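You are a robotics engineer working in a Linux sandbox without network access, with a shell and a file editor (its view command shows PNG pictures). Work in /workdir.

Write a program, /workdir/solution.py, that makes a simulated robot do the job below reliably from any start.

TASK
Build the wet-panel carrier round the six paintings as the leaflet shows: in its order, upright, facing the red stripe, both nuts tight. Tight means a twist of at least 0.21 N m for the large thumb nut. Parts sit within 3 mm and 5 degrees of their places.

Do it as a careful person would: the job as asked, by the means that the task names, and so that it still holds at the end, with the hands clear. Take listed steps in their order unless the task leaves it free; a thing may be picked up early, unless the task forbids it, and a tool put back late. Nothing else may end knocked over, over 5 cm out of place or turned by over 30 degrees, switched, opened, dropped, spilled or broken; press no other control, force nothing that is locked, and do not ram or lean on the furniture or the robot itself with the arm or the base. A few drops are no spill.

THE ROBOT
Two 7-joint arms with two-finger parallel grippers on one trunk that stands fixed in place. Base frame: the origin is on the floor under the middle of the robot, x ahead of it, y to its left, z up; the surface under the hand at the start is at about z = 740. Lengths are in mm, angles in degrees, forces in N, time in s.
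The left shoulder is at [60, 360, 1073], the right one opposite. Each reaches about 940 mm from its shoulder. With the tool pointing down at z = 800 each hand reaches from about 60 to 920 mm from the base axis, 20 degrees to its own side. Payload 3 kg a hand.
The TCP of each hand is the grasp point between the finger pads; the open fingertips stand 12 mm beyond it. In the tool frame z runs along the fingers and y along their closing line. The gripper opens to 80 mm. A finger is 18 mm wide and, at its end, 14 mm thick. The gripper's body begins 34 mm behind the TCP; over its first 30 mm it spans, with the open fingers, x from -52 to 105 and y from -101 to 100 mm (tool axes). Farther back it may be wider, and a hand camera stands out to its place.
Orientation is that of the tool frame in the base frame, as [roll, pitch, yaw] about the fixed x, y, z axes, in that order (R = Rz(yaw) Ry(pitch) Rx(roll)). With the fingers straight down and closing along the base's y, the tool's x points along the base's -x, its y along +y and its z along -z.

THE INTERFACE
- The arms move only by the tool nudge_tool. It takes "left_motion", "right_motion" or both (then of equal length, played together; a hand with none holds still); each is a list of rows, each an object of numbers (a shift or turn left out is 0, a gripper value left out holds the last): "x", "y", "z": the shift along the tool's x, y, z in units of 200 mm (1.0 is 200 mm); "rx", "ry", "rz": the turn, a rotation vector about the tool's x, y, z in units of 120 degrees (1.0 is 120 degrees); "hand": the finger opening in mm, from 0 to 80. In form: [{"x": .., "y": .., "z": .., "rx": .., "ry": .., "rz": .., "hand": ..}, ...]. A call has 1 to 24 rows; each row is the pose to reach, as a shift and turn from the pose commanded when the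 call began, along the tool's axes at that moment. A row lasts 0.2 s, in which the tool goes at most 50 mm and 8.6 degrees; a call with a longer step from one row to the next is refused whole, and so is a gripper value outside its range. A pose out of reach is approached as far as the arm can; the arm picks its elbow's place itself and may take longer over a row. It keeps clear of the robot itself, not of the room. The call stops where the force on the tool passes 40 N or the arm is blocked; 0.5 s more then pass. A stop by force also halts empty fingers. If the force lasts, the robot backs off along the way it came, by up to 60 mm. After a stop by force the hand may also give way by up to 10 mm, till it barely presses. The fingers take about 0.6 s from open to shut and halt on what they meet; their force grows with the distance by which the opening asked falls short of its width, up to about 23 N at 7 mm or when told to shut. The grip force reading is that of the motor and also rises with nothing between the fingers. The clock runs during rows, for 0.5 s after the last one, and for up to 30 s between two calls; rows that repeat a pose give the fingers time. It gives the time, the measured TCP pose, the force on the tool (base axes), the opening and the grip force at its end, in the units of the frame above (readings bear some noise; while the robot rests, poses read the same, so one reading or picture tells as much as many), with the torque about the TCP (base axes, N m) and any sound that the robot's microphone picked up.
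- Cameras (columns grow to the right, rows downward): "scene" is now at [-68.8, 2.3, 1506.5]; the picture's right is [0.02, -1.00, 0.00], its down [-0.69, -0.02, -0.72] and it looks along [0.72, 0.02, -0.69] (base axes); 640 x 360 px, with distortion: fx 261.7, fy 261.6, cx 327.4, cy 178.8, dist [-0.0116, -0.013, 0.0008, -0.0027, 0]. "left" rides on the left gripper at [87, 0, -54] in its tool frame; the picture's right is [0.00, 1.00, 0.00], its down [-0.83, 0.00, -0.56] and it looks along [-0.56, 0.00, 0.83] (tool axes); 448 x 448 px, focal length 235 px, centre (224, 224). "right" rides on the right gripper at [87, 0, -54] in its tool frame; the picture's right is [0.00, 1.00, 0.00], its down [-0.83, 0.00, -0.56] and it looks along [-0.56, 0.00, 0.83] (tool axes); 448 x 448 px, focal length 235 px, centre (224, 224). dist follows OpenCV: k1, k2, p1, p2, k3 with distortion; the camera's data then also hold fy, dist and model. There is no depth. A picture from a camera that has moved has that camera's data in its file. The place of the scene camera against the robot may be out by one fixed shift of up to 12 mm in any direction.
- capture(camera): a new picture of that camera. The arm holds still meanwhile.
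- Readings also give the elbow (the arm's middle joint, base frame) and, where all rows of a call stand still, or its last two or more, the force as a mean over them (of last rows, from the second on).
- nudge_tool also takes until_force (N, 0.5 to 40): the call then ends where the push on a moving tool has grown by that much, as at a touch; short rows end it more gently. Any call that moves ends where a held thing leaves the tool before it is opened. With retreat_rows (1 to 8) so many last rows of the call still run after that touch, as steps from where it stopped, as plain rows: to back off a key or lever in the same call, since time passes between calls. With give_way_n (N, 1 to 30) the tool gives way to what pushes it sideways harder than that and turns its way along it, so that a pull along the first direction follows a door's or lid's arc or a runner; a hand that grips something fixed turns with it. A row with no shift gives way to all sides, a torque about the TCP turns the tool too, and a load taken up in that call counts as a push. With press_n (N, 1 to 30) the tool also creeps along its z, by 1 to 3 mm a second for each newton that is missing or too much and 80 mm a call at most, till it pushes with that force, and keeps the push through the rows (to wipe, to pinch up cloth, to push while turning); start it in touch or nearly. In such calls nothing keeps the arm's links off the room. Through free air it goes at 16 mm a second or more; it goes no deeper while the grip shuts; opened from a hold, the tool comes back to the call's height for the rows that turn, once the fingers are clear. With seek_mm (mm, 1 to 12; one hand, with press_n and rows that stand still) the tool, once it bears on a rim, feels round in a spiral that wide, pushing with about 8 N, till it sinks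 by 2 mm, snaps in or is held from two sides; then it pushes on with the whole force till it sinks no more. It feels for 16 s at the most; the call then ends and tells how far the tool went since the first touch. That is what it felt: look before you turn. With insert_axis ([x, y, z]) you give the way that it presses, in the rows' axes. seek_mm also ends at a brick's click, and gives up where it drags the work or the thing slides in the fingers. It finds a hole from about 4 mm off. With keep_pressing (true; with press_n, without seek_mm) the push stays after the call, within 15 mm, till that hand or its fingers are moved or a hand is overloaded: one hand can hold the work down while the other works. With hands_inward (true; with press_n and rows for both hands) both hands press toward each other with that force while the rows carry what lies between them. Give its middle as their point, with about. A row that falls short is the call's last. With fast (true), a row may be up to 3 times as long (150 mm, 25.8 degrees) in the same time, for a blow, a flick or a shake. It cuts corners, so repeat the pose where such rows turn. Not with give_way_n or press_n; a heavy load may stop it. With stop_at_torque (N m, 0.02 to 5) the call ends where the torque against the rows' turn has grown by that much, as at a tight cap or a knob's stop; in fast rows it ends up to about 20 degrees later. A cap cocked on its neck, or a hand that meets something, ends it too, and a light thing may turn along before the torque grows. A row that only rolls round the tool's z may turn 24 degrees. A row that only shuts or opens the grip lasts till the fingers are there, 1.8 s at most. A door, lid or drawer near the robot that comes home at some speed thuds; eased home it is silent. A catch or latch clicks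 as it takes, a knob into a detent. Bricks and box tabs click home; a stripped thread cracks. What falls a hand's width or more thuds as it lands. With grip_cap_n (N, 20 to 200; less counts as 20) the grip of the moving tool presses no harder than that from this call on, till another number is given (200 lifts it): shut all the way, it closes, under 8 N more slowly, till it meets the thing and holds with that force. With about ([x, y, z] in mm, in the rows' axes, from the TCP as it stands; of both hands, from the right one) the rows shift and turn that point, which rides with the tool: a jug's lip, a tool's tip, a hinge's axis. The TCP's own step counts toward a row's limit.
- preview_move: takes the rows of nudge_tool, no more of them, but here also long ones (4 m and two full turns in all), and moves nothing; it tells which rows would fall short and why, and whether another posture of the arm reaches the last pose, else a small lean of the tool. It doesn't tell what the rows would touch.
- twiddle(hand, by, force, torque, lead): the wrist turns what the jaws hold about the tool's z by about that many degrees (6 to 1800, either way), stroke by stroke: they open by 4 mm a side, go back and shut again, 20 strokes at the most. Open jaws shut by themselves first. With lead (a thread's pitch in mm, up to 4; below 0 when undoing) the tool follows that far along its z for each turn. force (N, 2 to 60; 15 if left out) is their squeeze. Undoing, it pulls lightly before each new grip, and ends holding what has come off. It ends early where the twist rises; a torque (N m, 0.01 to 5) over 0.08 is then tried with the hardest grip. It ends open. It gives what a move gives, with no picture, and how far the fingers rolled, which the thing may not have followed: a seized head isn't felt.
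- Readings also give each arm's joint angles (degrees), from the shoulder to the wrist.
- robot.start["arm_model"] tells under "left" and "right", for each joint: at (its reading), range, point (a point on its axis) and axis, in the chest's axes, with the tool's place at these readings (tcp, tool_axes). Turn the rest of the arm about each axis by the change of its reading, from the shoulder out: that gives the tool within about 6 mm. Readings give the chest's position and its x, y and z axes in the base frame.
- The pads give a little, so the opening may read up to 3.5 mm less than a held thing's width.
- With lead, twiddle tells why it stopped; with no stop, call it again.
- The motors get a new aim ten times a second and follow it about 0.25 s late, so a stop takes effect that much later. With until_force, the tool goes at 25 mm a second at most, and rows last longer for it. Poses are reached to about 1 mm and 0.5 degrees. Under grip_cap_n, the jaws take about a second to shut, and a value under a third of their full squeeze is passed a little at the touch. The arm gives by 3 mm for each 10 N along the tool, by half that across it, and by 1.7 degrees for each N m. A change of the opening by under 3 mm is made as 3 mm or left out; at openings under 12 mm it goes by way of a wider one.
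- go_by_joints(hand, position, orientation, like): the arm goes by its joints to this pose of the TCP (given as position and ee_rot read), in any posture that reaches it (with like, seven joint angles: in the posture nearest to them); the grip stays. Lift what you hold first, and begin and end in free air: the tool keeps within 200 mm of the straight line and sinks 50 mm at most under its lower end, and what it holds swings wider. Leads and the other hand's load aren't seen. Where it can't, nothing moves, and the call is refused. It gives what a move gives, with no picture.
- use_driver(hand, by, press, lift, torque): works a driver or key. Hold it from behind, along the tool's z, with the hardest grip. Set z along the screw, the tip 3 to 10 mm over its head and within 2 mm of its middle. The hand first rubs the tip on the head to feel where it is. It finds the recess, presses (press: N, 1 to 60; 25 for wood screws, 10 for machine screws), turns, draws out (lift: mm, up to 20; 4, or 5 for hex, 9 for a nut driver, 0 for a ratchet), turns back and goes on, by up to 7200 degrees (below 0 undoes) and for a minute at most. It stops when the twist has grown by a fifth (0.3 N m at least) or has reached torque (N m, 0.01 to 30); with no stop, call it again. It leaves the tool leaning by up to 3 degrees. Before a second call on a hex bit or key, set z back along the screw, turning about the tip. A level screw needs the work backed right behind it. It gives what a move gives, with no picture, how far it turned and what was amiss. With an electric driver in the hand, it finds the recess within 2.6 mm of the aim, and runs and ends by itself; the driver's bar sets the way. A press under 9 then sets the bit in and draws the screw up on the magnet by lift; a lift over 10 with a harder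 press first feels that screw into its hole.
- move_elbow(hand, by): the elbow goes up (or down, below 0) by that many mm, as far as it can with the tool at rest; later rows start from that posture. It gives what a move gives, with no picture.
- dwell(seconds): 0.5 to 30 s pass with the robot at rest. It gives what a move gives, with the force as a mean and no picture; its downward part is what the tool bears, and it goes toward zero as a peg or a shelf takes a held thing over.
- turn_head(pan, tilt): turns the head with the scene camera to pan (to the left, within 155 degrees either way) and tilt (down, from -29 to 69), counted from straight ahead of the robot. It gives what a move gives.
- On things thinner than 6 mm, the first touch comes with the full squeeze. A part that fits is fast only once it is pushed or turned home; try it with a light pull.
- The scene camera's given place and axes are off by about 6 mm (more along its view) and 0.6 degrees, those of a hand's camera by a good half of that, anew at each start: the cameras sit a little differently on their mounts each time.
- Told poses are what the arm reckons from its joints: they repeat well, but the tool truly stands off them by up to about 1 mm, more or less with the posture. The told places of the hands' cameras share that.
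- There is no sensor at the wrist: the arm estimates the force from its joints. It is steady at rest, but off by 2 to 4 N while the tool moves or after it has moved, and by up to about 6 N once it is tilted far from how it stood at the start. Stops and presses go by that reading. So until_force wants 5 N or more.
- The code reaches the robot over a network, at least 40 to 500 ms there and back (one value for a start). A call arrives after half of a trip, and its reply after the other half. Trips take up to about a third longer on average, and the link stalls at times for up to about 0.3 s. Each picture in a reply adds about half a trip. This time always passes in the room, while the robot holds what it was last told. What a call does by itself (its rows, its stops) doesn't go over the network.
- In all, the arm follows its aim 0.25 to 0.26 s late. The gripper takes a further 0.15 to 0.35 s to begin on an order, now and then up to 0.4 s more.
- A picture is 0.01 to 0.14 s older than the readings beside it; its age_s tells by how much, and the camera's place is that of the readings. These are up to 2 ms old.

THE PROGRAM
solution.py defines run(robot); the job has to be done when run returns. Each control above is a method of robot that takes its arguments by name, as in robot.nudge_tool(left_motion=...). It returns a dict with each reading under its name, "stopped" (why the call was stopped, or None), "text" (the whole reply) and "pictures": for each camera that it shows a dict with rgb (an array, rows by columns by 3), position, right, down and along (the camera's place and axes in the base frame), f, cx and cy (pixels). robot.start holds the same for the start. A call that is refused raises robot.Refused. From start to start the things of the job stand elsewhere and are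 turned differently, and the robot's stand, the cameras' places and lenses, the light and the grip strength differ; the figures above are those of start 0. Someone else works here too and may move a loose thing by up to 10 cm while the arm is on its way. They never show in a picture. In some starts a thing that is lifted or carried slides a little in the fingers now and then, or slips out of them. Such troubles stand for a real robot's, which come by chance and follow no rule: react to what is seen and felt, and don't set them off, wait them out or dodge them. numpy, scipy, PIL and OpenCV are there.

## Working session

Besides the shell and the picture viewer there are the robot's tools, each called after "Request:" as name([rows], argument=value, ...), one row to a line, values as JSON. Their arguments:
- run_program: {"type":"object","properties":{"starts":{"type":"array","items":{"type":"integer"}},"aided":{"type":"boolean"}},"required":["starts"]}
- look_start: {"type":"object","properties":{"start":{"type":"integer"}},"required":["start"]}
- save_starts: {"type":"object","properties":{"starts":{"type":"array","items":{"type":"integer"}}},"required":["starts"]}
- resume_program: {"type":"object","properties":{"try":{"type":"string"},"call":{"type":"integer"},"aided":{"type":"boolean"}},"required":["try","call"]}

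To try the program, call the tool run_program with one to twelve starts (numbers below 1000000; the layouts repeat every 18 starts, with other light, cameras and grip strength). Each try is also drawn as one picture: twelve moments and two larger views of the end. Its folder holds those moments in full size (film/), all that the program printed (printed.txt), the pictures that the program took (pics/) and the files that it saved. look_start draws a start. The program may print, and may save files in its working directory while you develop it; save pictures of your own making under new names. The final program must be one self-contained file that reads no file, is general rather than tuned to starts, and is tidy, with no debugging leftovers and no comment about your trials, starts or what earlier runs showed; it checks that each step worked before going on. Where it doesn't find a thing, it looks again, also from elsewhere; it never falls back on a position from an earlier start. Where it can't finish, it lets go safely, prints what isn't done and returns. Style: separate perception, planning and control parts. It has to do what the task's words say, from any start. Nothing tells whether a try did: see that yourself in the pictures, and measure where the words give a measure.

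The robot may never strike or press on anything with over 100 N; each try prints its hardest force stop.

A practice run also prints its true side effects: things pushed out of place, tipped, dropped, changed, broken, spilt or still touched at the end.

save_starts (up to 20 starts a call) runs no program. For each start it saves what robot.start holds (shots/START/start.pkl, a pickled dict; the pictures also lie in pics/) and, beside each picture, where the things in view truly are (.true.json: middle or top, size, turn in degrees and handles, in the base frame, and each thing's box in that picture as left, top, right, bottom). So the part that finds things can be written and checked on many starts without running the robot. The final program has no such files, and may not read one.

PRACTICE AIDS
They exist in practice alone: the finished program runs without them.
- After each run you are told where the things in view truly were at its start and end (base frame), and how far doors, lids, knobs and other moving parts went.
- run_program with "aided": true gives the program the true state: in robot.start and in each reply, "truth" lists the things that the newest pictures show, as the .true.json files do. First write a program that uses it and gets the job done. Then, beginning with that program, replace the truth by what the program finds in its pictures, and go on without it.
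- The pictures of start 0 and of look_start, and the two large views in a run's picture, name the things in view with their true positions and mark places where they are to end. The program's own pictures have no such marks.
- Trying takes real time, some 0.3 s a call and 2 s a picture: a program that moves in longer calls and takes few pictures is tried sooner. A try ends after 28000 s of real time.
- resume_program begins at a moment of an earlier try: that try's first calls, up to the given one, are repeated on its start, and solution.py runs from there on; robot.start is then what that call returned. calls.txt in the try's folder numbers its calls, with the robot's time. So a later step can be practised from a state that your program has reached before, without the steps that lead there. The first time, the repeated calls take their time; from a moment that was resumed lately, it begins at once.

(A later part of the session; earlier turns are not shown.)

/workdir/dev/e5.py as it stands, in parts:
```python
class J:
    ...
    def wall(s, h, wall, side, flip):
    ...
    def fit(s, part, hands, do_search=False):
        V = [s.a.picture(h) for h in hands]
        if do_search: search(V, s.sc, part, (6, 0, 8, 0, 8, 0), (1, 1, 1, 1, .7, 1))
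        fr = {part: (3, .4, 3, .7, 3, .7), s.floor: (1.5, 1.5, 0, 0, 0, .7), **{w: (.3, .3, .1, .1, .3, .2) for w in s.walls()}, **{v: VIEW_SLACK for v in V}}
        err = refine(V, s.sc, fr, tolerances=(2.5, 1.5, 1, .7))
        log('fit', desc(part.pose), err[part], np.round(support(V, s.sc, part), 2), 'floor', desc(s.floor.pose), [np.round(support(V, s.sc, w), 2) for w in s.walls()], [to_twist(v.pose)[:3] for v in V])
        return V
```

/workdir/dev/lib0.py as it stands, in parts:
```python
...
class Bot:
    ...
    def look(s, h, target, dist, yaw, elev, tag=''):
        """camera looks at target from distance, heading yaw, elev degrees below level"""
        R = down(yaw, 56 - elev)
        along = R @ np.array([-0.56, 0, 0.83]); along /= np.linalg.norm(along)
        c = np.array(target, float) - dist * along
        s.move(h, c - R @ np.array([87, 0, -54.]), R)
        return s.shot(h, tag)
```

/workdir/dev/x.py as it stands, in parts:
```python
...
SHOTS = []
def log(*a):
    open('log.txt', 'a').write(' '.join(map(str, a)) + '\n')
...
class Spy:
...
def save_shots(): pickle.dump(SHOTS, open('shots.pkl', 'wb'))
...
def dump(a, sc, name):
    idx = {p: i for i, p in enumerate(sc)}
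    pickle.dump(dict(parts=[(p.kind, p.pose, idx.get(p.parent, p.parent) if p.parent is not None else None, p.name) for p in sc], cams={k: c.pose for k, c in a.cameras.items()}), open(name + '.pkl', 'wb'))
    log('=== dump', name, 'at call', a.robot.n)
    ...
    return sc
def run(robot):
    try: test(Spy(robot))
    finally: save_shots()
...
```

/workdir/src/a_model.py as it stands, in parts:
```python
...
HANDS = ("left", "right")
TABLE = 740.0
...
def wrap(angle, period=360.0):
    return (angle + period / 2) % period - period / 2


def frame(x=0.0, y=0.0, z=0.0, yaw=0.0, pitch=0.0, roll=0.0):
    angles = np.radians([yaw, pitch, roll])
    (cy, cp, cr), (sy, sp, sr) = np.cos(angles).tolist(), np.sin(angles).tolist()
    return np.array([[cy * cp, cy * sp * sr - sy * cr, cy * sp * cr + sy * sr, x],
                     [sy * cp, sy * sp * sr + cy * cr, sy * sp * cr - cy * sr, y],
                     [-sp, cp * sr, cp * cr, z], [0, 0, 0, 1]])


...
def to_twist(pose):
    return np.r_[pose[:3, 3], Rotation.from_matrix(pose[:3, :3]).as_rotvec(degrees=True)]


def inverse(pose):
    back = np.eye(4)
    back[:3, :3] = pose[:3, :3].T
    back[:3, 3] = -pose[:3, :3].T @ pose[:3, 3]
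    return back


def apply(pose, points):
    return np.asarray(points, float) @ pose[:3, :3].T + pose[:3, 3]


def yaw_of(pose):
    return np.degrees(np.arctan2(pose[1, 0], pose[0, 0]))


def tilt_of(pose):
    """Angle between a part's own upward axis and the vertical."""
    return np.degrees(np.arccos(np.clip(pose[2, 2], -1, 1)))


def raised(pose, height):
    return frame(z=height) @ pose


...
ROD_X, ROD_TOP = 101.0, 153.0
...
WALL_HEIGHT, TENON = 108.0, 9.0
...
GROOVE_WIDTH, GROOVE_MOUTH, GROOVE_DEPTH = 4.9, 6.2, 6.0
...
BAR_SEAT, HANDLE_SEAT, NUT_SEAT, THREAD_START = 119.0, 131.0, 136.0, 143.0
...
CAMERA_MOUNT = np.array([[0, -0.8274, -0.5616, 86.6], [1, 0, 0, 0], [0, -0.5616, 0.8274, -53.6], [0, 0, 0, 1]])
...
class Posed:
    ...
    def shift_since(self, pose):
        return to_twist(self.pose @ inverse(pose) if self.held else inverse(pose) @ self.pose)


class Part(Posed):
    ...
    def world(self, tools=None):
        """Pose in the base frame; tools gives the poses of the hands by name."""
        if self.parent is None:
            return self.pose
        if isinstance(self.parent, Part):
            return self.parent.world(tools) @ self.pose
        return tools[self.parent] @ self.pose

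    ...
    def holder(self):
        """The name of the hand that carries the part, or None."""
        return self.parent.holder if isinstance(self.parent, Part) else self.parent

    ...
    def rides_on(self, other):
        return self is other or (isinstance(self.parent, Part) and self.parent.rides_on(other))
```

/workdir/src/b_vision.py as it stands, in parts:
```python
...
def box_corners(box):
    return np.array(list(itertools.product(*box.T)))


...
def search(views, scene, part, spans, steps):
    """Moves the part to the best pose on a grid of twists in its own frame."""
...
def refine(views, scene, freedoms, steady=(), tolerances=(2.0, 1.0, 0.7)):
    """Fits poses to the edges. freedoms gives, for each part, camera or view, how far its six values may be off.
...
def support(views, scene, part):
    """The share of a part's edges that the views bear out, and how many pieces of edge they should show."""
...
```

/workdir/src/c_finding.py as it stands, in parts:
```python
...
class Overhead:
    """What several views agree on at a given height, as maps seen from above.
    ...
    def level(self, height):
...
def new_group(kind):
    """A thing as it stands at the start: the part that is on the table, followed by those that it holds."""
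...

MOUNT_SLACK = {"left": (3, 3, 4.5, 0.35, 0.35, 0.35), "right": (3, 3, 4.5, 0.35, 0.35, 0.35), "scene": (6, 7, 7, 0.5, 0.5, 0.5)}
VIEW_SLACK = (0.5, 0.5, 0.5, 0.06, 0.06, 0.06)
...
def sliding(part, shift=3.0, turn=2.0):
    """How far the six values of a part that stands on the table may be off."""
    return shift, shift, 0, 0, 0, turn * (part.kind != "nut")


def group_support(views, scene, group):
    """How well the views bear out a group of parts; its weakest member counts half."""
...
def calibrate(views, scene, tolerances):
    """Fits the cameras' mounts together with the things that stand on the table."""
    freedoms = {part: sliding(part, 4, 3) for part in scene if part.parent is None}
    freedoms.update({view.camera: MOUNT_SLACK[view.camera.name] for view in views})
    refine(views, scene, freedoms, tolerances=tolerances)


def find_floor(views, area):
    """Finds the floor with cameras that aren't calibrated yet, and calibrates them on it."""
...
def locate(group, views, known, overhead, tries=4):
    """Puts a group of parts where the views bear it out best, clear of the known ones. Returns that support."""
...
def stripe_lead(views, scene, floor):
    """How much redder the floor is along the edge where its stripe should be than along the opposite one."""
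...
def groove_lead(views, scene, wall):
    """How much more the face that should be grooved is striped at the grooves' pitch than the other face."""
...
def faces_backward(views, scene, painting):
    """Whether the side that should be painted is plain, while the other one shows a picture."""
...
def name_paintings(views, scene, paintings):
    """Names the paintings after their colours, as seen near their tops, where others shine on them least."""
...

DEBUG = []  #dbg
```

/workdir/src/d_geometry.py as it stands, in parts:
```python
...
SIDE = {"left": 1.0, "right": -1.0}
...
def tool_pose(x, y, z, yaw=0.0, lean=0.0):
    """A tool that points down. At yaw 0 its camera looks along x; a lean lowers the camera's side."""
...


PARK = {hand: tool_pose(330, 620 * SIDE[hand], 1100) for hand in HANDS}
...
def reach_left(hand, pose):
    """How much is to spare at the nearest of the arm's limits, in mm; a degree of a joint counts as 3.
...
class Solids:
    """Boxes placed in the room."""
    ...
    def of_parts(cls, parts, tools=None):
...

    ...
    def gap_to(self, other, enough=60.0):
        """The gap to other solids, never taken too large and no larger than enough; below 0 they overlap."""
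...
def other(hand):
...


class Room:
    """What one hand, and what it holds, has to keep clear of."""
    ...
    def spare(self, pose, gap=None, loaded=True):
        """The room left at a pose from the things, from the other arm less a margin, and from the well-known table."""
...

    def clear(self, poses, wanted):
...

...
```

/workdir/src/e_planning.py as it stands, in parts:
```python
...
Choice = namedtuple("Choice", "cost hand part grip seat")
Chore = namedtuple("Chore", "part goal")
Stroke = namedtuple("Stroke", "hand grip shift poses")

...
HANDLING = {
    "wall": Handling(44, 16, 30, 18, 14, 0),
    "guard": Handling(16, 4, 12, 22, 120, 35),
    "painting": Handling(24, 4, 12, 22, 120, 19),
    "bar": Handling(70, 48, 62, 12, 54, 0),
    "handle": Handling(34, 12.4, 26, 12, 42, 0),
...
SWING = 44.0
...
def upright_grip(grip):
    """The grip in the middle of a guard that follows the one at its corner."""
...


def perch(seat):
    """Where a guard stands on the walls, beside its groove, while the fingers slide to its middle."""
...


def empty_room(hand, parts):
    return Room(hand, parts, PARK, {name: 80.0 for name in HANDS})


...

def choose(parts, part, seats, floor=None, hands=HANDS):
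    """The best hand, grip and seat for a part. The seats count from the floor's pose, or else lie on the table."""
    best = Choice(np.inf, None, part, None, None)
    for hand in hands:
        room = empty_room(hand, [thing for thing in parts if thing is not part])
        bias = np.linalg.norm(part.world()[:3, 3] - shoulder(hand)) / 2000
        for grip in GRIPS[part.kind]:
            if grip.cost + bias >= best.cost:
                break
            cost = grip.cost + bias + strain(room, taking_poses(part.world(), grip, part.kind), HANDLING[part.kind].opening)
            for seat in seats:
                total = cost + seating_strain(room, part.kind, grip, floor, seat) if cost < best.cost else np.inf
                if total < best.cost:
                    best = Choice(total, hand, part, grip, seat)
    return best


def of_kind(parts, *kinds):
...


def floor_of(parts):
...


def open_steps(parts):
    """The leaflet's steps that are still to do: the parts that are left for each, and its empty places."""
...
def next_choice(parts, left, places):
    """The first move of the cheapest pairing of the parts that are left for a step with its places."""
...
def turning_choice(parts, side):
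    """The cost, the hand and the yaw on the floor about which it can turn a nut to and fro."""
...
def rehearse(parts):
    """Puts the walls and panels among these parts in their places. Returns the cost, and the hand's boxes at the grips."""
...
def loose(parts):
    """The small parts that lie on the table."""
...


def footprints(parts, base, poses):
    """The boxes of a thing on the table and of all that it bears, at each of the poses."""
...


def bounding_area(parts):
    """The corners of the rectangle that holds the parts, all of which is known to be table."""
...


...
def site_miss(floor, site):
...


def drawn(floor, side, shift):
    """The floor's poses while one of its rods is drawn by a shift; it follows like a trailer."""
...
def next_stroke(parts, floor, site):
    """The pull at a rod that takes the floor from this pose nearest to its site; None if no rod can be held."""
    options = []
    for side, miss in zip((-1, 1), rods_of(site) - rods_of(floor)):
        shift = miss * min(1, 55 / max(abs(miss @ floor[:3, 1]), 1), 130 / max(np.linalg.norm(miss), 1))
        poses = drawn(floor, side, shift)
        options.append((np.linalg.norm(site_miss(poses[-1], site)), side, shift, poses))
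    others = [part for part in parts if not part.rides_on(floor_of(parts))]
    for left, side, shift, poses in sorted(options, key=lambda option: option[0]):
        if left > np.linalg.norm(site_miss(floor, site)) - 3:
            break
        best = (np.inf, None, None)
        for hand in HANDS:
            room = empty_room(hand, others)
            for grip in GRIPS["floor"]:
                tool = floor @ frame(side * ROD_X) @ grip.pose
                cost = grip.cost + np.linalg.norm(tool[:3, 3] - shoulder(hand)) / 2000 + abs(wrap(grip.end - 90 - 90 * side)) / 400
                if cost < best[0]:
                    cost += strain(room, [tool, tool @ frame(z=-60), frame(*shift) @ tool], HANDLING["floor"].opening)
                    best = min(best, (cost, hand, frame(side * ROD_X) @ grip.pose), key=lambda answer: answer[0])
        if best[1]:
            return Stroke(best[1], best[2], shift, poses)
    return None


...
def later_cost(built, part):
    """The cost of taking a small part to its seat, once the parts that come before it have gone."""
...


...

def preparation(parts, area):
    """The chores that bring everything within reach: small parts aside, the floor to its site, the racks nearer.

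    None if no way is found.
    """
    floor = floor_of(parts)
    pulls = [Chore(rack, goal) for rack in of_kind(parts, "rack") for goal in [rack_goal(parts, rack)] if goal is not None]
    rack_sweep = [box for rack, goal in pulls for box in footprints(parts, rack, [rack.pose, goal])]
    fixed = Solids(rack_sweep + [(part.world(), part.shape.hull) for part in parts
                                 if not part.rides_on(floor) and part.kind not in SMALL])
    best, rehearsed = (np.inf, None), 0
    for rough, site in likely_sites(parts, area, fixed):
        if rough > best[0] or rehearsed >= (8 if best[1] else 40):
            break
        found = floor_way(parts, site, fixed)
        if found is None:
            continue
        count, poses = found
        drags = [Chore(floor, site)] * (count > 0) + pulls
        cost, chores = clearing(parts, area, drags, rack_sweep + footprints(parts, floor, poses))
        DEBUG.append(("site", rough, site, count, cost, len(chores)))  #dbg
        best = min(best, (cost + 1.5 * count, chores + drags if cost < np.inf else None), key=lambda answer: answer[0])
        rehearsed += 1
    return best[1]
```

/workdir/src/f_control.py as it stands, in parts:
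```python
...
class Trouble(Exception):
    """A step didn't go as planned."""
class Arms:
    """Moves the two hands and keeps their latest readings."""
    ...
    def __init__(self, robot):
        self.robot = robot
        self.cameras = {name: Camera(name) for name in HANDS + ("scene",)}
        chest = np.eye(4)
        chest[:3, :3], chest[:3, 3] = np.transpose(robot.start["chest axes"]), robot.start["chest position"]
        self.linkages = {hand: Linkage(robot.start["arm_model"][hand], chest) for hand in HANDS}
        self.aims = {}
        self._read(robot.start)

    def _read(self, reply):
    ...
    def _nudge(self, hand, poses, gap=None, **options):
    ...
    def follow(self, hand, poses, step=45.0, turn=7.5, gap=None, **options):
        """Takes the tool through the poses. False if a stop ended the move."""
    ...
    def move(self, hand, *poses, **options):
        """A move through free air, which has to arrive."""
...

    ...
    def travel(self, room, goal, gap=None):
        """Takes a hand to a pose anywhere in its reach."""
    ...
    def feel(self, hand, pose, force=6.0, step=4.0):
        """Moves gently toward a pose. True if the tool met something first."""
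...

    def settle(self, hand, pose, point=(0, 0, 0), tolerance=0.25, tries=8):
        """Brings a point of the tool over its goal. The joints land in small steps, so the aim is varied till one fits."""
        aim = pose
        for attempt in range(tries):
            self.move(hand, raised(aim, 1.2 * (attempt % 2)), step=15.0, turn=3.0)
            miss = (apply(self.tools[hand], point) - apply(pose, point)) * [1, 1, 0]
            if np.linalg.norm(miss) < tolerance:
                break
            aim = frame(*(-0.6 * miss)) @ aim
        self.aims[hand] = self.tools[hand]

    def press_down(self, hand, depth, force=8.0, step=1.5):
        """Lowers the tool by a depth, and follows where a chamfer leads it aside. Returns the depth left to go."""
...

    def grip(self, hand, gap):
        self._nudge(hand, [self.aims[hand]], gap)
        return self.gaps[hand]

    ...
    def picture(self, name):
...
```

```bash
cd /workdir && python - <<'E'
s=open('src/c_finding.py').read()
s=s.replace('''MOUNT_SLACK = {"left": (3, 3, 4.5, 0.35, 0.35, 0.35), "right": (3, 3, 4.5, 0.35, 0.35, 0.35), "scene": (6, 7, 7, 0.5, 0.5, 0.5)}''','''MOUNT_SLACK = (3, 3, 4.5, 0.35, 0.35, 0.35)''')
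s=s.replace("MOUNT_SLACK[view.camera.name]","MOUNT_SLACK")
s=s.replace('''

DEBUG = []  #dbg''','''

WORK_AREA = ((300, -740), (1020, 740))
THINGS = ("rack", "rack", "handle", "bar", "stand", "stand", "nut", "nut")
FOUND = 0.55


def turn_round(part):
    part.pose = part.pose @ frame(yaw=180)


def read_details(views, parts):
    """Settles what the outlines leave open: the sides of the stripe, the grooves and the pictures, and the colours.

    Returns whether the stripe and the colours were plain to see.
    """
    floor = next(part for part in parts if part.kind == "floor")
    if stripe_lead(views, parts, floor) < 0:
        turn_round(floor)
    for part in parts:
        if part.kind == "wall" and groove_lead(views, parts, part) < -0.08:
            turn_round(part)
        if part.kind == "painting" and faces_backward(views, parts, part):
            turn_round(part)
    clearness = name_paintings(views, parts, [part for part in parts if part.kind == "painting"])
    DEBUG.append(("details", stripe_lead(views, parts, floor), clearness))  #dbg
    return stripe_lead(views, parts, floor) > 0.04 and clearness > 0.15


def first_scene(views):
    """All the things of the job as the views show them, and the names of those that they leave in doubt."""
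    floor, share = find_floor(views, WORK_AREA)
    parts, doubts = [floor], ["floor"] * (share < FOUND)
    for kind in THINGS:
        group = new_group(kind)
        share = locate(group, views, parts, Overhead(views, WORK_AREA, parts))
        if share < FOUND:
            doubts.append(kind)
            continue
        parts += group
        if kind != "nut":
            calibrate(views, parts, (2, 1))
    if not doubts and not read_details(views, parts):
        doubts.append("colours")
    leaflet, middle = new_group("leaflet"), floor.pose[:2, 3]
    if locate(leaflet, views, parts, Overhead(views, (middle + (100, -450), middle + (560, 450)), parts, 1000)) > 0.45:
        parts += leaflet
    return parts, doubts


def follow_up(views, parts):
    """Fits the known things anew, and looks all over for those that have gone. Returns the ones not found."""
    gone = []
    for base in [part for part in parts if part.parent is None and part.kind != "leaflet"]:
        group, pose = [base] + [part for part in parts if part.base is base and part is not base], base.pose
        search(views, parts, base, sliding(base, 9, 5), (1.2, 1.2, 1, 1, 1, 1))
        refine(views, parts, {base: sliding(base)}, tolerances=(1.5, 1.0))
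        DEBUG.append(("follow", base.kind, group_support(views, parts, group)))  #dbg
        if group_support(views, parts, group) < FOUND:
            base.pose = pose
            gone.append(group)
    for group in list(gone):
        known, pose = [part for part in parts if not any(part in missing for missing in gone)], group[0].pose
        if locate(group, views, known, Overhead(views, WORK_AREA, known)) < FOUND:
            group[0].pose = pose
            continue
        gone.remove(group)
        if group[0].kind == "floor" and stripe_lead(views, parts, group[0]) < 0:
            turn_round(group[0])
    return [group[0] for group in gone]


DEBUG = []  #dbg''')
open('src/c_finding.py','w').write(s)
s=open('src/f_control.py').read()
s=s.replace('for name in HANDS + ("scene",)}','for name in HANDS}')
open('src/f_control.py','w').write(s)
E
cat > src/g_bench.py <<'E'


# =====================================================================================
# Perception: keeping track while the hands work
# =====================================================================================

class Bench:
    """What is known of the things on the table, and the looks that keep it true."""

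    # Poses of the left hand to look over the table from: x, y, z, yaw and lean. The right hand's mirror them.
    TOURS = (((470, 480, 1080, 0, -15), (700, 540, 1080, -60, -15), (720, 270, 1080, -80, -15),
              (470, 140, 1080, -20, -15), (640, 140, 1080, 70, -15), (600, 230, 1110, -15, 15)),
             ((560, 600, 1060, -45, -10), (760, 420, 1060, -130, -15), (560, 300, 1060, 0, -25),
              (740, 120, 1060, -40, -30), (480, 200, 1060, -75, -15), (620, 330, 1060, 90, -15)))
    # How far the six values of a pose may be off: for a part in its holder, in the fingers, and on the floor.
    PLAY = {"wall": (0.3, 0.5, 0, 0, 0, 0.3), "guard": (3, 0.4, 0, 1.5, 0, 0.4), "painting": (3, 0.4, 0, 1.5, 0, 0.4)}
    HELD = {"wall": (2, 0.4, 2, 0.7, 2, 0.6), "guard": (2, 0.2, 2, 0.5, 2, 0.5), "painting": (2, 0.2, 2, 0.5, 2, 0.5),
            "bar": (1, 0.3, 1, 0.5, 1, 0.3), "handle": (1, 0.3, 1, 0.5, 1, 0.3), "nut": (0.3, 0.1, 0.5, 0.1, 1, 0)}
    SEATED_WALL = (0.4, 0.3, 0.1, 0.1, 0.3, 0.1)

    def __init__(self, arms):
        self.arms, self.parts, self.area = arms, [], None

    @property
    def floor(self):
        return floor_of(self.parts)

    def room(self, hand, *without):
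        return Room(hand, [part for part in self.parts if part not in without], self.arms.tools, self.arms.gaps)

    def park(self, hand):
        if np.abs(self.arms.tools[hand] - PARK[hand]).max() > 3:
            self.arms.travel(self.room(hand), PARK[hand])

    def tour(self, poses):
        views = []
        for hand in HANDS:
            self.park(other(hand))
            for x, y, z, yaw, lean in poses:
                self.arms.travel(self.room(hand), tool_pose(x, y * SIDE[hand], z, yaw * SIDE[hand], lean), 80)
                views.append(self.arms.picture(hand))
        return views

    def survey(self):
        """Looks over the whole table, and once more from elsewhere if something isn't found."""
        views = []
        for poses in self.TOURS:
            views += self.tour(poses)
            if self.parts:
                missing = [part.name for part in follow_up(views, self.parts)]
            else:
                parts, missing = first_scene(views)
                if not missing:
                    self.parts, self.area = parts, bounding_area([part for part in parts if part.kind != "leaflet"])
            note("survey", missing, self)  #dbg
            if not missing:
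                return
        raise Trouble("can't make out the " + ", ".join(missing))

    def sight(self, hand, part, shift=6.0, turn=3.0):
        """Fits a part from just above it. Trouble if it, or a loose thing in view, isn't where it was."""
        views, base = [self.arms.picture(hand)], part.base
        before = base.pose, part.pose
        search(views, self.parts, base, sliding(base, shift, turn), (1, 1, 1, 1, 1, 0.6))
        freedoms = {base: sliding(base)}
        if part is not base:
            search(views, self.parts, part, np.multiply(self.PLAY[part.kind], (2, 0, 0, 2.7, 0, 0)), (0.7, 1, 1, 0.4, 1, 1))
            freedoms[part] = self.PLAY[part.kind]
        refine(views, self.parts, freedoms)
        note("sight", part, before, views, self)  #dbg
        if support(views, self.parts, part)[0] < 0.35:
            base.pose, part.pose = before
            raise Trouble(f"the {part.name} isn't where it was")
        return views

    def check_loose(self, views):
        """Trouble if a small part that the views should show well has gone."""
        for part in loose(self.parts):
            pose = part.pose
            if support(views, self.parts, part)[1] > 10:
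                search(views, self.parts, part, sliding(part, 5, 2), (1, 1, 1, 1, 1, 1))
                share, part.pose = support(views, self.parts, part)[0], pose
                note("loose", part, share)  #dbg
                if share < 0.2:
                    raise Trouble(f"the {part.name} has been moved")

    def fit_held(self, hand, part, gripped):
        """Fits a part in the fingers, where it was gripped or has slid to since. Returns the views."""
        views, answers = [self.arms.picture(hand)], []
        for slid in (False, True):
            part.pose = gripped
            if slid:
                search(views, self.parts, part, (12, 0, 14, 0, 12, 0), (1.5, 1, 1.5, 1, 0.8, 1))
            start = part.pose
            refine(views, self.parts, {part: self.HELD[part.kind]}, tolerances=(2.5, 1.5, 1.0))
            answers.append((support(views, self.parts, part)[0] - 0.12 * slid, start))
        share, part.pose = max(answers, key=lambda answer: answer[0])
        note("held", part, gripped, answers)  #dbg
        if share < 0.2:
            raise Trouble(f"the {part.name} doesn't show in the fingers")
        return views

    def fit_over(self, views, part, base):
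        """Fits a held part together with the thing that it is to go on, so that the camera's errors cancel."""
        freedoms = {part: self.HELD[part.kind], base: sliding(base, 1.5, 0.7), views[0]: VIEW_SLACK}
        freedoms.update({wall: self.SEATED_WALL for wall in of_kind(self.parts, "wall") if wall.parent is base})
        before = part.pose, base.pose  #dbg
        refine(views, self.parts, freedoms, tolerances=(2.5, 1.5, 1.0, 0.7))
        note("over", part, base, before, views, self)  #dbg

    def check_floor(self, views, shift=5.0, turn=2.0):
        """Finds the floor in a hand's views. Trouble if it isn't near where it was."""
        floor, pose = self.floor, self.floor.pose
        search(views, self.parts, floor, sliding(floor, shift, turn), (0.8, 0.8, 1, 1, 1, 0.4))
        refine(views, self.parts, {floor: sliding(floor, 2, 1)})
        shares, amounts = np.transpose([support(views, self.parts, part) for part in self.parts if part.rides_on(floor)])
        note("floor", floor, pose, shares, amounts)  #dbg
        if shares @ amounts < 0.35 * amounts.sum():
            floor.pose = pose
            raise Trouble("the floor isn't where it was")

    def seat_miss(self, hand, part, seat):
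        """How far above its seat a part stands that has been let go, in mm at its higher end; infinite if not there."""
        views = [self.arms.picture(hand)]
        self.check_floor(views, 2.5, 1.0)
        answers = []
        for height in (0, 10, 30):
            part.pose = raised(seat, height)
            if height:
                search(views, self.parts, part, (1.2, 0, 10, 0, 4, 0), (0.6, 1, 1, 1, 1, 1))
            refine(views, self.parts, {part: (0.5, 0.4, 1.5, 0.3, 0.8, 0.3 * (part.kind != "nut"))}, tolerances=(1.5, 1.0))
            answers.append((support(views, self.parts, part)[0] - 0.1 * (height > 0), part.pose))
        share, pose = max(answers, key=lambda answer: answer[0])
        note("seat", part, seat, answers)  #dbg
        part.pose = seat
        ends = apply(pose, box_corners(np.array(part.shape.bounds) * [1, 1, 0]))
        return ends[:, 2].max() - seat[2, 3] if share > 0.3 else np.inf

    def mouth(self, seat):
        """A panel's pose with its lower edge in the mouths of its grooves, as the two walls really stand."""
        walls = [wall for wall in of_kind(self.parts, "wall") if wall.parent is self.floor]
        ends = [apply(wall.pose, (8 - GROOVE_DEPTH, seat[1, 3] * np.sign(wall.pose[0, 0]), WALL_HEIGHT)) for wall in walls]
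        line = (ends[1] - ends[0]) * np.sign((ends[1] - ends[0])[0] * seat[0, 0])
        return self.floor.pose @ frame(*np.mean(ends, 0), np.degrees(np.arctan2(line[1], line[0])))
E
cat > src/h_job.py <<'E'


# =====================================================================================
# The job
# =====================================================================================

class Job:
    """Works through the leaflet. After any trouble it puts down what it holds, looks round and plans anew."""

    ATTEMPTS = 10

    def __init__(self, robot):
        self.arms = Arms(robot)
        self.bench = Bench(self.arms)
        self.homes, self.tight = {}, set()
        self.origin = self.gripped = None

    @property
    def parts(self):
        return self.bench.parts

    def run(self):
        for hand in HANDS:
            self.arms.move(hand, raised(self.arms.tools[hand], max(1080 - self.arms.tools[hand][2, 3], 0)), PARK[hand])
        failed_looks = 0
        for _ in range(self.ATTEMPTS):
            try:
                failed_looks += 1
                self.bench.survey()
                failed_looks = 0
                self.prepare()
                self.assemble()
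                self.fasten()
                break
            except (Trouble, self.arms.robot.Refused) as trouble:
                print("Trouble:", trouble)
                note("trouble", trouble)  #dbg
                self.withdraw()
                if failed_looks > 1:
                    break
        for hand in HANDS:
            self.bench.park(hand)

    def undone(self):
        if not self.parts:
            return ["all steps"]
        return [left[0].name for left, _ in open_steps(self.parts)] + ["tightening the nuts"] * (len(self.tight) < 2)

    # ---- taking and letting go

    def reach(self, hand, pose, gap=None):
        self.bench.park(other(hand))
        self.arms.travel(self.bench.room(hand), pose, gap)

    def close_on(self, hand, part, grip, kind):
        """Comes over a part, looks, and shuts the fingers on it. grip is the tool's pose in the part's frame."""
        arms, handling = self.arms, HANDLING[kind]
        self.reach(hand, part.world() @ grip @ frame(z=-60), handling.opening)
        self.bench.check_loose(self.bench.sight(hand, part))
        goal = upright(part.world()) @ grip
        if self.bench.room(hand, part).spare(goal, handling.opening) < 0:
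            raise Trouble(f"there is no room to take the {part.name}")
        arms.move(hand, goal @ frame(z=-24), step=20.0)
        if arms.feel(hand, goal, 9.0) and np.linalg.norm(arms.tools[hand][:3, 3] - goal[:3, 3]) > 2:
            raise Trouble(f"the fingers met something at the {part.name}")
        arms.grip(hand, 0)
        if not self.holds(hand, kind):
            raise Trouble(f"the fingers missed the {part.name}")
        part.pose = upright(part.pose)

    def holds(self, hand, kind):
        width = HANDLING[kind].width
        return max(width - 4, 1.2) < self.arms.gaps[hand] < width + 3

    def take(self, choice):
        hand, part, arms = choice.hand, choice.part, self.arms
        self.close_on(hand, part, choice.grip.pose, part.kind)
        self.origin = (part.parent, part.pose)
        self.hold(hand, part, choice.grip.pose)
        if arms.feel(hand, raised(arms.aims[hand], HANDLING[part.kind].lift), 14.0):
            raise Trouble(f"the {part.name} doesn't come free")

    def hold(self, hand, part, grip):
        part.parent, part.pose = hand, inverse(grip)
        self.gripped = part.pose

    def refit(self, hand, part, base=None):
        """Looks at the held part and, if given, at what lies under it. Returns the part's shift since the last look."""
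        if not self.holds(hand, part.kind):
            raise Trouble(f"the {part.name} has slipped out")
        before = part.pose
        views = self.bench.fit_held(hand, part, self.gripped)
        self.gripped = part.pose
        if base is self.bench.floor:
            self.bench.check_floor(views)
        if base is not None:
            self.bench.fit_over(views, part, base)
        return part.shift_since(before)

    def let_go(self, hand, part, parent, pose):
        """Opens the fingers on a part that now belongs at a pose on its parent, and draws the hand out."""
        arms = self.arms
        arms.grip(hand, HANDLING[part.kind].release)
        part.parent, part.pose = parent, pose
        if parent is self.bench.floor:
            arms.move(hand, raised(arms.aims[hand], max(TABLE + 175 - arms.aims[hand][2, 3], 40)), step=15.0)
        else:
            arms.move(hand, arms.aims[hand] @ frame(z=-60), step=15.0)

    def set_down(self, hand, part, parent, pose):
        """Puts the held part on the table, or back in its holder."""
        def goal(height):
            return raised(pose if parent is None else parent.world() @ pose, height) @ inverse(part.pose)

        lift = HANDLING[part.kind].lift
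        self.reach(hand, goal(lift + 12))
        self.refit(hand, part, parent)
        self.arms.move(hand, goal(lift), step=10.0)
        self.arms.press_down(hand, lift + 0.5, step=3.0)
        self.let_go(hand, part, parent, pose)

    def withdraw(self):
        """After trouble: frees the hands, puts back what they hold and lifts them clear."""
        arms = self.arms
        for hand in HANDS:
            for part in [part for part in self.parts if part.parent == hand]:
                if self.holds(hand, part.kind):
                    try:
                        self.lift_clear(hand)
                        self.set_down(hand, part, *self.origin)
                    except (Trouble, arms.robot.Refused) as trouble:
                        print("Trouble:", trouble)
                        if part.held and self.holds(hand, part.kind):
                            arms.feel(hand, raised(arms.aims[hand], TABLE - arms.aims[hand][2, 3]), 8.0)
                part.parent, part.pose = self.origin
            arms.grip(hand, min(arms.gaps[hand] + 10, 80))
            self.lift_clear(hand)

    def lift_clear(self, hand):
        """Raises a hand straight up till it and its load are clear of everything."""
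        room, start = self.bench.room(hand), self.arms.aims[hand]
        height = next((height for height in range(0, 200, 10) if room.spare(raised(start, height)) > 15), 200)
        if height:
            self.arms.feel(hand, raised(start, height), 20.0, 8.0)

    # ---- bringing things within reach

    def prepare(self):
        for rack in of_kind(self.parts, "rack"):
            self.homes.setdefault(rack, rack.pose)
        for _ in range(4):
            if next(open_steps(self.parts), None) is None:
                return
            chores = preparation(self.parts, self.bench.area)
            note("plan", chores)  #dbg
            if chores is None:
                raise Trouble("no way is found to bring all parts within reach")
            if not chores:
                return
            for part, goal in chores:
                {"floor": self.drag_floor, "rack": self.drag_rack}.get(part.kind, self.put_aside)(part, goal)
            if feasible(self.parts):
                return

    def put_aside(self, part, spot):
        choice = choose(self.parts, part, [spot, spot @ frame(yaw=180)])
        if choice.hand is None:
            raise Trouble(f"the {part.name} can't be put aside")
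        self.take(choice)
        self.set_down(choice.hand, part, None, choice.seat)
        self.bench.sight(choice.hand, part)

    def drag_floor(self, floor, site):
        """Draws the floor to its site by its rods, stroke by stroke."""
        arms = self.arms
        for _ in range(12):
            stroke = next_stroke(self.parts, floor.pose, site)
            if stroke is None or site_miss(floor.pose, site).max() < 7:
                return
            hand = stroke.hand
            self.close_on(hand, floor, stroke.grip, "floor")
            start = arms.aims[hand]
            arms.follow(hand, [raised(start, 1.5), frame(*stroke.shift) @ raised(start, 1.5)], step=5.0, until_force=20.0)
            moved = (arms.tools[hand][:3, 3] - start[:3, 3]) * [1, 1, 0]
            floor.pose = drawn(floor.pose, stroke.side, moved)[-1]
            arms.move(hand, frame(*moved) @ start)
            arms.grip(hand, HANDLING["floor"].release)
            arms.move(hand, arms.aims[hand] @ frame(z=-60), step=20.0)
            self.bench.sight(hand, floor, 10.0, 5.0)

    def drag_rack(self, rack, goal):
        """Draws a rack along its length by one of its paintings."""
        arms = self.arms
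        shift = rack.pose[:3, 1] * ((goal[:3, 3] - rack.pose[:3, 3]) @ rack.pose[:3, 1])
        choice = min((choose(self.parts, part, [frame(*shift) @ part.world()], moved=rack)
                      for part in of_kind(self.parts, "painting") if part.parent is rack), key=lambda choice: choice.cost)
        if choice.hand is None:
            raise Trouble("a rack can't be drawn nearer")
        hand = choice.hand
        self.close_on(hand, choice.part, choice.grip.pose, "painting")
        start = arms.aims[hand]
        arms.follow(hand, [frame(*shift) @ start], step=4.0, until_force=20.0)
        rack.pose = frame(*(arms.tools[hand][:3, 3] - start[:3, 3]) * [1, 1, 0]) @ rack.pose
        arms.grip(hand, HANDLING["painting"].opening)
        arms.move(hand, arms.aims[hand] @ frame(z=-60), step=20.0)
        self.bench.sight(hand, choice.part, 9.0, 5.0)

    def return_rack(self, rack):
        """Pushes a rack back to where it stood, by its last painting."""
        home, left = self.homes[rack], [part for part in self.parts if part.parent is rack]
        if len(left) == 1 and abs((home[:3, 3] - rack.pose[:3, 3]) @ rack.pose[:3, 1]) > 15:
            way_back = Solids(footprints(self.parts, rack, [home]))
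            if way_back.gap_to(Solids.of_parts([part for part in self.parts if not part.rides_on(rack)])) > 5:
                self.drag_rack(rack, home)

    # ---- the leaflet's steps

    def assemble(self):
        seating = {"wall": self.seat_wall, "guard": self.seat_guard, "painting": self.seat_painting,
                   "bar": self.seat_on_rods, "handle": self.seat_on_rods, "nut": self.start_nut}
        while True:
            left, places = next(open_steps(self.parts), ([], []))
            if not left:
                return
            if left[0].kind == "painting":
                self.return_rack(left[0].parent)
            choice = next_choice(self.parts, left, places)
            note("choice", choice, self)  #dbg
            if choice.hand is None:
                raise Trouble(f"the {choice.part.name} is out of reach")
            self.take(choice)
            seating[choice.part.kind](choice.hand, choice.part, choice.seat, choice.grip)

    def over_seat(self, part, seat, height, aside=0.0):
        return self.bench.floor.pose @ frame(0, aside, height) @ seat @ inverse(part.pose)

    def height_over(self, part, seat):
        return part.world(self.arms.tools)[2, 3] - TABLE - seat[2, 3]

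    def lower_onto(self, hand, part, seat, height, point, tolerance):
        """Lowers a part from a height onto its seat, with a fresh look before each try."""
        for _ in range(4):
            self.arms.move(hand, self.over_seat(part, seat, height + 3), step=10.0)
            self.refit(hand, part, self.bench.floor)
            self.arms.settle(hand, self.over_seat(part, seat, height), apply(part.pose, point), tolerance, 5)
            left = self.arms.press_down(hand, self.height_over(part, seat) + 0.5, 7.0, 2.0)
            shift = self.refit(hand, part, self.bench.floor)
            note("lowered", part, left, shift, self.height_over(part, seat), tilt_of(part.world(self.arms.tools)))  #dbg
            if self.height_over(part, seat) < 2.5 and tilt_of(part.world(self.arms.tools)) < 2.5:
                return
            self.arms.move(hand, raised(self.arms.aims[hand], height + 6 - self.height_over(part, seat)), step=5.0)
        raise Trouble(f"the {part.name} doesn't go in")

    def confirm(self, hand, part, seat):
        """Checks that a part that was let go sits on its seat."""
        miss = self.bench.seat_miss(hand, part, seat)
        note("confirm", part, miss, self)  #dbg

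    def seat_wall(self, hand, wall, seat, grip):
        self.reach(hand, self.over_seat(wall, seat, 40))
        self.refit(hand, wall, self.bench.floor)
        self.lower_onto(hand, wall, seat, TENON + 2, (0, 0, -TENON), 0.5)
        self.let_go(hand, wall, self.bench.floor, seat)
        self.confirm(hand, wall, seat)

    def seat_guard(self, hand, guard, seat, grip):
        """A guard can be had only by its corner, so it is stood on the walls first and taken again by its middle."""
        arms, bench = self.arms, self.bench
        rest = perch(seat)
        self.reach(hand, self.over_seat(guard, rest, 18))
        self.refit(hand, guard, bench.floor)
        arms.move(hand, self.over_seat(guard, rest, 7), step=10.0)
        self.refit(hand, guard, bench.floor)
        arms.move(hand, self.over_seat(guard, rest, 4))
        arms.feel(hand, self.over_seat(guard, rest, -1), 6.0, 1.5)
        arms.grip(hand, 13)
        arms.move(hand, bench.floor.pose @ rest @ upright_grip(grip), step=15.0, turn=4.0)
        arms.grip(hand, 0)
        self.hold(hand, guard, upright_grip(grip))
        arms.move(hand, raised(arms.aims[hand], 8), step=10.0)
        self.refit(hand, guard, bench.floor)
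        self.slide_in(hand, guard, seat)

    def seat_painting(self, hand, painting, seat, grip):
        self.reach(hand, self.over_seat(painting, seat, WALL_HEIGHT + 20))
        self.refit(hand, painting, self.bench.floor)
        self.slide_in(hand, painting, seat)

    def slide_in(self, hand, panel, seat):
        """Dips a panel into its grooves, the corner under the camera first, and lowers it as far as the fingers fit."""
        arms, bench = self.arms, self.bench
        near = np.sign(apply(inverse(panel.pose), CAMERA_MOUNT[:3, 3])[0])

        def goal(height, shift=0.0, tilt=0.0):
            corner = frame(near * (75 + shift), 0, height, pitch=near * tilt)
            return bench.mouth(seat) @ corner @ frame(-near * 75) @ inverse(panel.pose)

        for _ in range(5):
            arms.move(hand, goal(5, -2.3, 3.5), step=12.0)
            self.refit(hand, panel, bench.floor)
            arms.settle(hand, goal(2.5, -2.3, 3.5), apply(panel.pose, (near * 75, 0, 0)), 0.35, 5)
            free = not arms.feel(hand, raised(arms.aims[hand], -8), 7.0, 1.5)
            free = free and arms.follow(hand, [goal(-5.5, 1.2, 3.5), goal(-5.5, 1.2), goal(-9)], step=1.5, turn=0.7, until_force=7.0)
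            shift = self.refit(hand, panel, bench.floor)
            note("dipped", panel, free, shift)  #dbg
            if free and abs(shift[4]) < 1.2 and abs(shift[2]) < 2.5:
                break
            arms.move(hand, raised(arms.aims[hand], 18), step=6.0)
        else:
            raise Trouble(f"the {panel.name} doesn't enter its grooves")
        room, release = bench.room(hand, panel), HANDLING[panel.kind].release
        depth = next((depth for depth in range(int(WALL_HEIGHT), 50, -1) if room.spare(goal(-depth), release) > 2.5), 50)
        for _ in range(3):
            if not arms.feel(hand, goal(-depth), 8.0):
                break
        note("slid", panel, depth, self.height_over(panel, seat))  #dbg
        if self.height_over(panel, seat) > WALL_HEIGHT - depth + 5:
            raise Trouble(f"the {panel.name} sticks in its grooves")
        self.let_go(hand, panel, bench.floor, seat)
        self.confirm(hand, panel, seat)

    def seat_on_rods(self, hand, part, seat, grip):
        above = ROD_TOP - seat[2, 3]
        beside = max((45, -45), key=lambda aside: reach_left(hand, self.over_seat(part, seat, above + 20, aside)))
        self.reach(hand, self.over_seat(part, seat, above + 20, beside))
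        self.refit(hand, part, self.bench.floor)
        self.lower_onto(hand, part, seat, above + (2.5 if part.kind == "handle" else 1.0), (0, 0, 0), 0.4)
        self.let_go(hand, part, self.bench.floor, seat)
        self.confirm(hand, part, seat)

    def start_nut(self, hand, nut, seat, grip):
        """Sets a nut on its rod, down to where the thread takes it."""
        arms, floor = self.arms, self.bench.floor
        start = raised(seat, THREAD_START - NUT_SEAT)
        above = ROD_TOP - THREAD_START
        self.reach(hand, self.over_seat(nut, start, above + 25))
        for _ in range(3):
            arms.move(hand, self.over_seat(nut, start, above + 14), step=10.0)
            self.refit(hand, nut, floor)
            arms.settle(hand, self.over_seat(nut, start, above + 2.5), apply(nut.pose, (0, 0, 0)), 0.35, 5)
            arms.press_down(hand, self.height_over(nut, start) + 0.5, 6.0, 1.5)
            if self.height_over(nut, start) > 3:
                arms.seek(hand)
            note("nut", self.height_over(nut, start))  #dbg
            if self.height_over(nut, start) < 3:
                return self.let_go(hand, nut, floor, start)
            arms.move(hand, raised(arms.aims[hand], 8), step=5.0)
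        raise Trouble("a nut doesn't go on its rod")

    def fasten(self):
        """Runs both nuts down before either is tightened, so that the bar comes down level."""
        nuts = of_kind(self.parts, "nut")
        for nut in nuts + nuts[:1]:
            self.run_down(nut, NUT_SEAT + (2.2 if nut is nuts[0] and nut.pose[2, 3] > NUT_SEAT + 4 else 1.2))
        for nut in nuts + nuts[:1]:
            self.tighten(nut)

    def come_to(self, nut, height):
        """Brings the open hand round a nut, with its TCP at a height over the nut's foot.

        Returns the hand, and its pose as a function of a turn about the rod.
        """
        arms, bench = self.arms, self.bench
        side = np.sign(nut.pose[0, 3])
        _, hand, yaw = turning_choice(self.parts, side)
        if np.linalg.norm((arms.tools[hand] - nut.world())[:2, 3]) > 10:
            self.reach(hand, bench.floor.pose @ tool_pose(side * ROD_X, 0, NUT_SEAT + 60, yaw), 40)
        arms.move(hand, bench.floor.pose @ tool_pose(side * ROD_X, 0, NUT_SEAT + 45, yaw), step=15.0, gap=40)
        bench.fit_nut(hand, nut)

        def pose(turn):
            return bench.floor.pose @ tool_pose(side * ROD_X, 0, nut.pose[2, 3] + height, yaw + turn)

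        arms.move(hand, pose(0), step=10.0)
        return hand, pose

    def run_down(self, nut, height):
        for _ in range(6):
            before = nut.pose[2, 3]
            if before < height + 0.3:
                return
            hand, _ = self.come_to(nut, 20)
            stopped = self.arms.twiddle(hand, float(np.clip((nut.pose[2, 3] - height) * 360, 90, 900)))
            self.arms.move(hand, raised(self.arms.aims[hand], 22), step=15.0)
            self.bench.fit_nut(hand, nut)
            if nut.pose[2, 3] < NUT_SEAT + 2.5 and (stopped or before - nut.pose[2, 3] < 0.3):
                return
        raise Trouble("a nut doesn't run down")

    def tighten(self, nut):
        """Turns a nut with the hardest grip till the pads have slid over its knurls in several strokes."""
        arms, slips = self.arms, 0
        hand, pose = self.come_to(nut, 15)
        for stroke in range(16):
            if stroke % 4 == 3:
                hand, pose = self.come_to(nut, 15)
            arms.move(hand, pose(SWING), turn=8.0)
            gaps = [arms.grip(hand, 0)]
            for turn in (20, 3, -11, -30, -SWING):
                arms.follow(hand, [pose(turn)], turn=4.0)
                gaps.append(arms.gaps[hand])
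            note("stroke", gaps, arms.reply[hand + "_moment"], nut, self)  #dbg
            arms.grip(hand, 38)
            slips += np.ptp(gaps) > 0.55
            if slips >= (2 if nut in self.tight else 3):
                arms.move(hand, pose(0), raised(pose(0), 45), turn=8.0)
                self.tight.add(nut)
                return
        raise Trouble("a nut doesn't get tight")


def run(robot):
    job = Job(robot)
    try:
        job.run()
    except (Trouble, robot.Refused) as trouble:
        print("Trouble:", trouble)
    undone = job.undone()
    print("Not done: " + ", ".join(undone) if undone else "The carrier is built and both nuts are tight.")
E
python - <<'E'
import re
s=open('/workdir/src/a_model.py').read()
s=s.replace('''def raised(pose, height):''','''def upright(pose):
    return frame(*pose[:3, 3], yaw_of(pose))


def raised(pose, height):''')
open('/workdir/src/a_model.py','w').write(s)
s=open('/workdir/src/e_planning.py').read()
s=s.replace('"hand grip shift poses"','"hand grip side shift poses"').replace("Stroke(best[1], best[2], shift, poses)","Stroke(best[1], best[2], side, shift, poses)")
s=s.replace('''def choose(parts, part, seats, floor=None, hands=HANDS):
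    """The best hand, grip and seat for a part. The seats count from the floor's pose, or else lie on the table."""
    best = Choice(np.inf, None, part, None, None)
    for hand in hands:
        room = empty_room(hand, [thing for thing in parts if thing is not part])
''','''def choose(parts, part, seats, floor=None, moved=None):
    """The best hand, grip and seat for a part. The seats count from the floor's pose, or else lie on the table.

    moved is a holder that goes along with the part.
    """
    best = Choice(np.inf, None, part, None, None)
    for hand in HANDS:
        room = empty_room(hand, [thing for thing in parts if not thing.rides_on(moved or part)])
''')
s=s.replace('''def preparation(parts, area):''','''def feasible(parts):
    """Whether all the open steps can be done with things as they stand."""
    built = copy.deepcopy(parts)
    return rehearse(built)[0] < np.inf and all(later_cost(built, part) < np.inf for part in loose(built))


def preparation(parts, area):''')
open('/workdir/src/e_planning.py','w').write(s)
s=open('/workdir/src/f_control.py').read()
s=s.replace('''    def grip(self, hand, gap):''','''    def seek(self, hand):
        """Feels round for a hole while pressing lightly."""
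        self._nudge(hand, [self.aims[hand]] * 3, press_n=6.0, seek_mm=5.0)

    def twiddle(self, hand, angle):
        """Screws what lies between the fingers down by an angle. True if the twist rose first."""
        self._read(self.robot.twiddle(hand=hand, by=angle, force=10.0, lead=1.0))
        self.aims[hand] = self.tools[hand]
        return self.stopped

    def grip(self, hand, gap):''')
open('/workdir/src/f_control.py','w').write(s)
s=open('/workdir/src/g_bench.py').read()
s=s.replace('''    def mouth(self, seat):''','''    def fit_nut(self, hand, nut):
        """Finds the floor again, which turning drags a little, and how high a nut stands on its rod."""
        views = [self.arms.picture(hand)]
        self.check_floor(views)
        search(views, self.parts, nut, (0, 0, 4, 0, 0, 0), (1, 1, 0.4, 1, 1, 1))
        refine(views, self.parts, {nut: (0, 0, 2, 0, 0, 0), self.floor: sliding(self.floor, 1, 0.5)})
        note("nutfit", nut, views, self)  #dbg
        if support(views, self.parts, nut)[0] < 0.3:
            raise Trouble("a nut isn't on its rod")

    def mouth(self, seat):''')
open('/workdir/src/g_bench.py','w').write(s)
E
cat > dev/y.py <<'E'
# ---- notes for the whole job
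job_run = run
def true_of(part, tools=None):
    T = SHOTS[-1][2].get('truth') if SHOTS else None
    if not T: return ''
    W = part.world(tools); lo, hi = part.shape.bounds; c = apply(W, (lo + hi) / 2)
    word = {'nut': 'nut', 'rack': 'slotted', 'stand': 'mortised'}.get(part.kind, part.kind)
    C = [t for t in T if word in t['name']]
    if not C: return 'T none'
    t = min(C, key=lambda t: np.linalg.norm(np.array(t['centre']) - c))
    return 'T d%s yaw %.1f tilt %s' % (np.round(np.array(t['centre']) - c, 1), wrap(t['yaw'] - yaw_of(W), 180), t['tilt'])
def note(tag, *a):
    r = lambda x, n=2: np.round(x, n)
    if tag == 'survey':
        log('N survey', a[0], ' '.join('%s %s' % (d[0], r(max([x[0] for x in d[1]], default=0))) if d[0] not in ('colours', 'details', 'follow', 'site') else str([r(x) if not isinstance(x, str) else x for x in d[1:]]) if d[0] in ('details', 'follow') else '' for d in DEBUG)); DEBUG.clear()
        log('N   ', [(p.name, *r([*p.pose[:2, 3], yaw_of(p.pose)], 0).astype(int).tolist()) for p in a[1].parts if p.parent is None], [to_twist(c.pose) for c in a[1].arms.cameras.values()])
    elif tag == 'sight':
        p, before, V, b = a; log('N sight', p.name, 'base', r(p.base.shift_since(before[0])[[0, 1, 5]], 1), 'own', r(p.shift_since(before[1]), 1) if p is not p.base else '', r(support(V, b.parts, p)), true_of(p))
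    elif tag == 'loose':
        if a[1] < .45: log('N loose', a[0].name, r(a[1]))
    elif tag == 'held':
        p, g, ans = a
        if ans[1][0] > ans[0][0] - .03 or ans[0][0] < .45: log('N held', p.name, r([x[0] for x in ans]), r(to_twist(ans[1][1] @ inverse(g)), 1))
    elif tag == 'over':
        p, base, before, V, b = a; log('N over', p.name, r(p.shift_since(before[0]), 1), r(support(V, b.parts, p)[0]), 'base', r(base.shift_since(before[1])[[0, 1, 5]], 1), true_of(p, b.arms.tools))
    elif tag == 'floor':
        f, pose, sh, am = a; d = f.shift_since(pose)[[0, 1, 5]]
        if sh @ am / am.sum() < .55 or np.abs(d).max() > 1.5: log('N floor', r(d, 1), r(sh @ am / am.sum()), r(am.sum(), 0), true_of(f))
    elif tag == 'seat':
        log('N seat', a[0].name, [(float(r(s)), r(to_twist(inverse(a[1]) @ P)[[2, 4]], 1).tolist()) for s, P in a[2]])
    elif tag == 'confirm':
        log('N confirm', a[0].name, r(a[1], 1), true_of(a[0]))
    elif tag == 'plan':
        log('N plan', None if a[0] is None else [(c.part.name, r([*(c.goal - c.part.pose)[:2, 3], wrap(yaw_of(c.goal) - yaw_of(c.part.pose))], 0).astype(int).tolist()) for c in a[0]]); DEBUG.clear()
    elif tag == 'choice':
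        c, j = a; log('N == choice', c.part.name, c.hand, r(c.cost, 1), c.grip and (c.grip.end, c.grip.cost), 'call', j.arms.robot.n); dump(j.arms, j.parts, 'c%d' % j.arms.robot.n)
    elif tag == 'nutfit':
        n, V, b = a; log('N nutfit', r(n.pose[2, 3], 1), r(support(V, b.parts, n)), true_of(n))
    elif tag == 'stroke':
        log('N stroke', a[0], a[1][2])
    elif tag == 'trouble':
        import traceback; log('N !!!! trouble', a[0], [f.name for f in traceback.extract_tb(a[0].__traceback__)][1:])
    else: log('N', tag, *[x.name if isinstance(x, Part) else r(x, 1) if isinstance(x, (float, np.ndarray)) else x for x in a])
def run(robot):
    try: job_run(Spy(robot))
    finally: save_shots()
E
sed -i 's/^def run(robot):$/def run_test(robot):/' dev/x.py
sed -i "s/^_src = .*/_src = ''.join(open(f).read() for f in sorted(glob.glob('\/workdir\/src\/[a-z]_*.py')))\ndef note(*a): pass/" dev/h.py
cat > dev/n.sh <<'E'
#!/bin/bash
# notes of run $1 (start $2), optional grep pattern $3
f=$(ls -d /workdir/runs/$(printf %03d $1)_start$2* | tail -1)
grep '^N' $f/log.txt | sed -e 's/^N //' -e 's/  */ /g' -e 's/np.float64//g' -e 's/\[ /[/g' -e 's/ \]/]/g' | grep -E "${3:-.}"
E
chmod +x dev/n.sh; dev/mk.sh dev/y.py
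```

```text
(no output)
```

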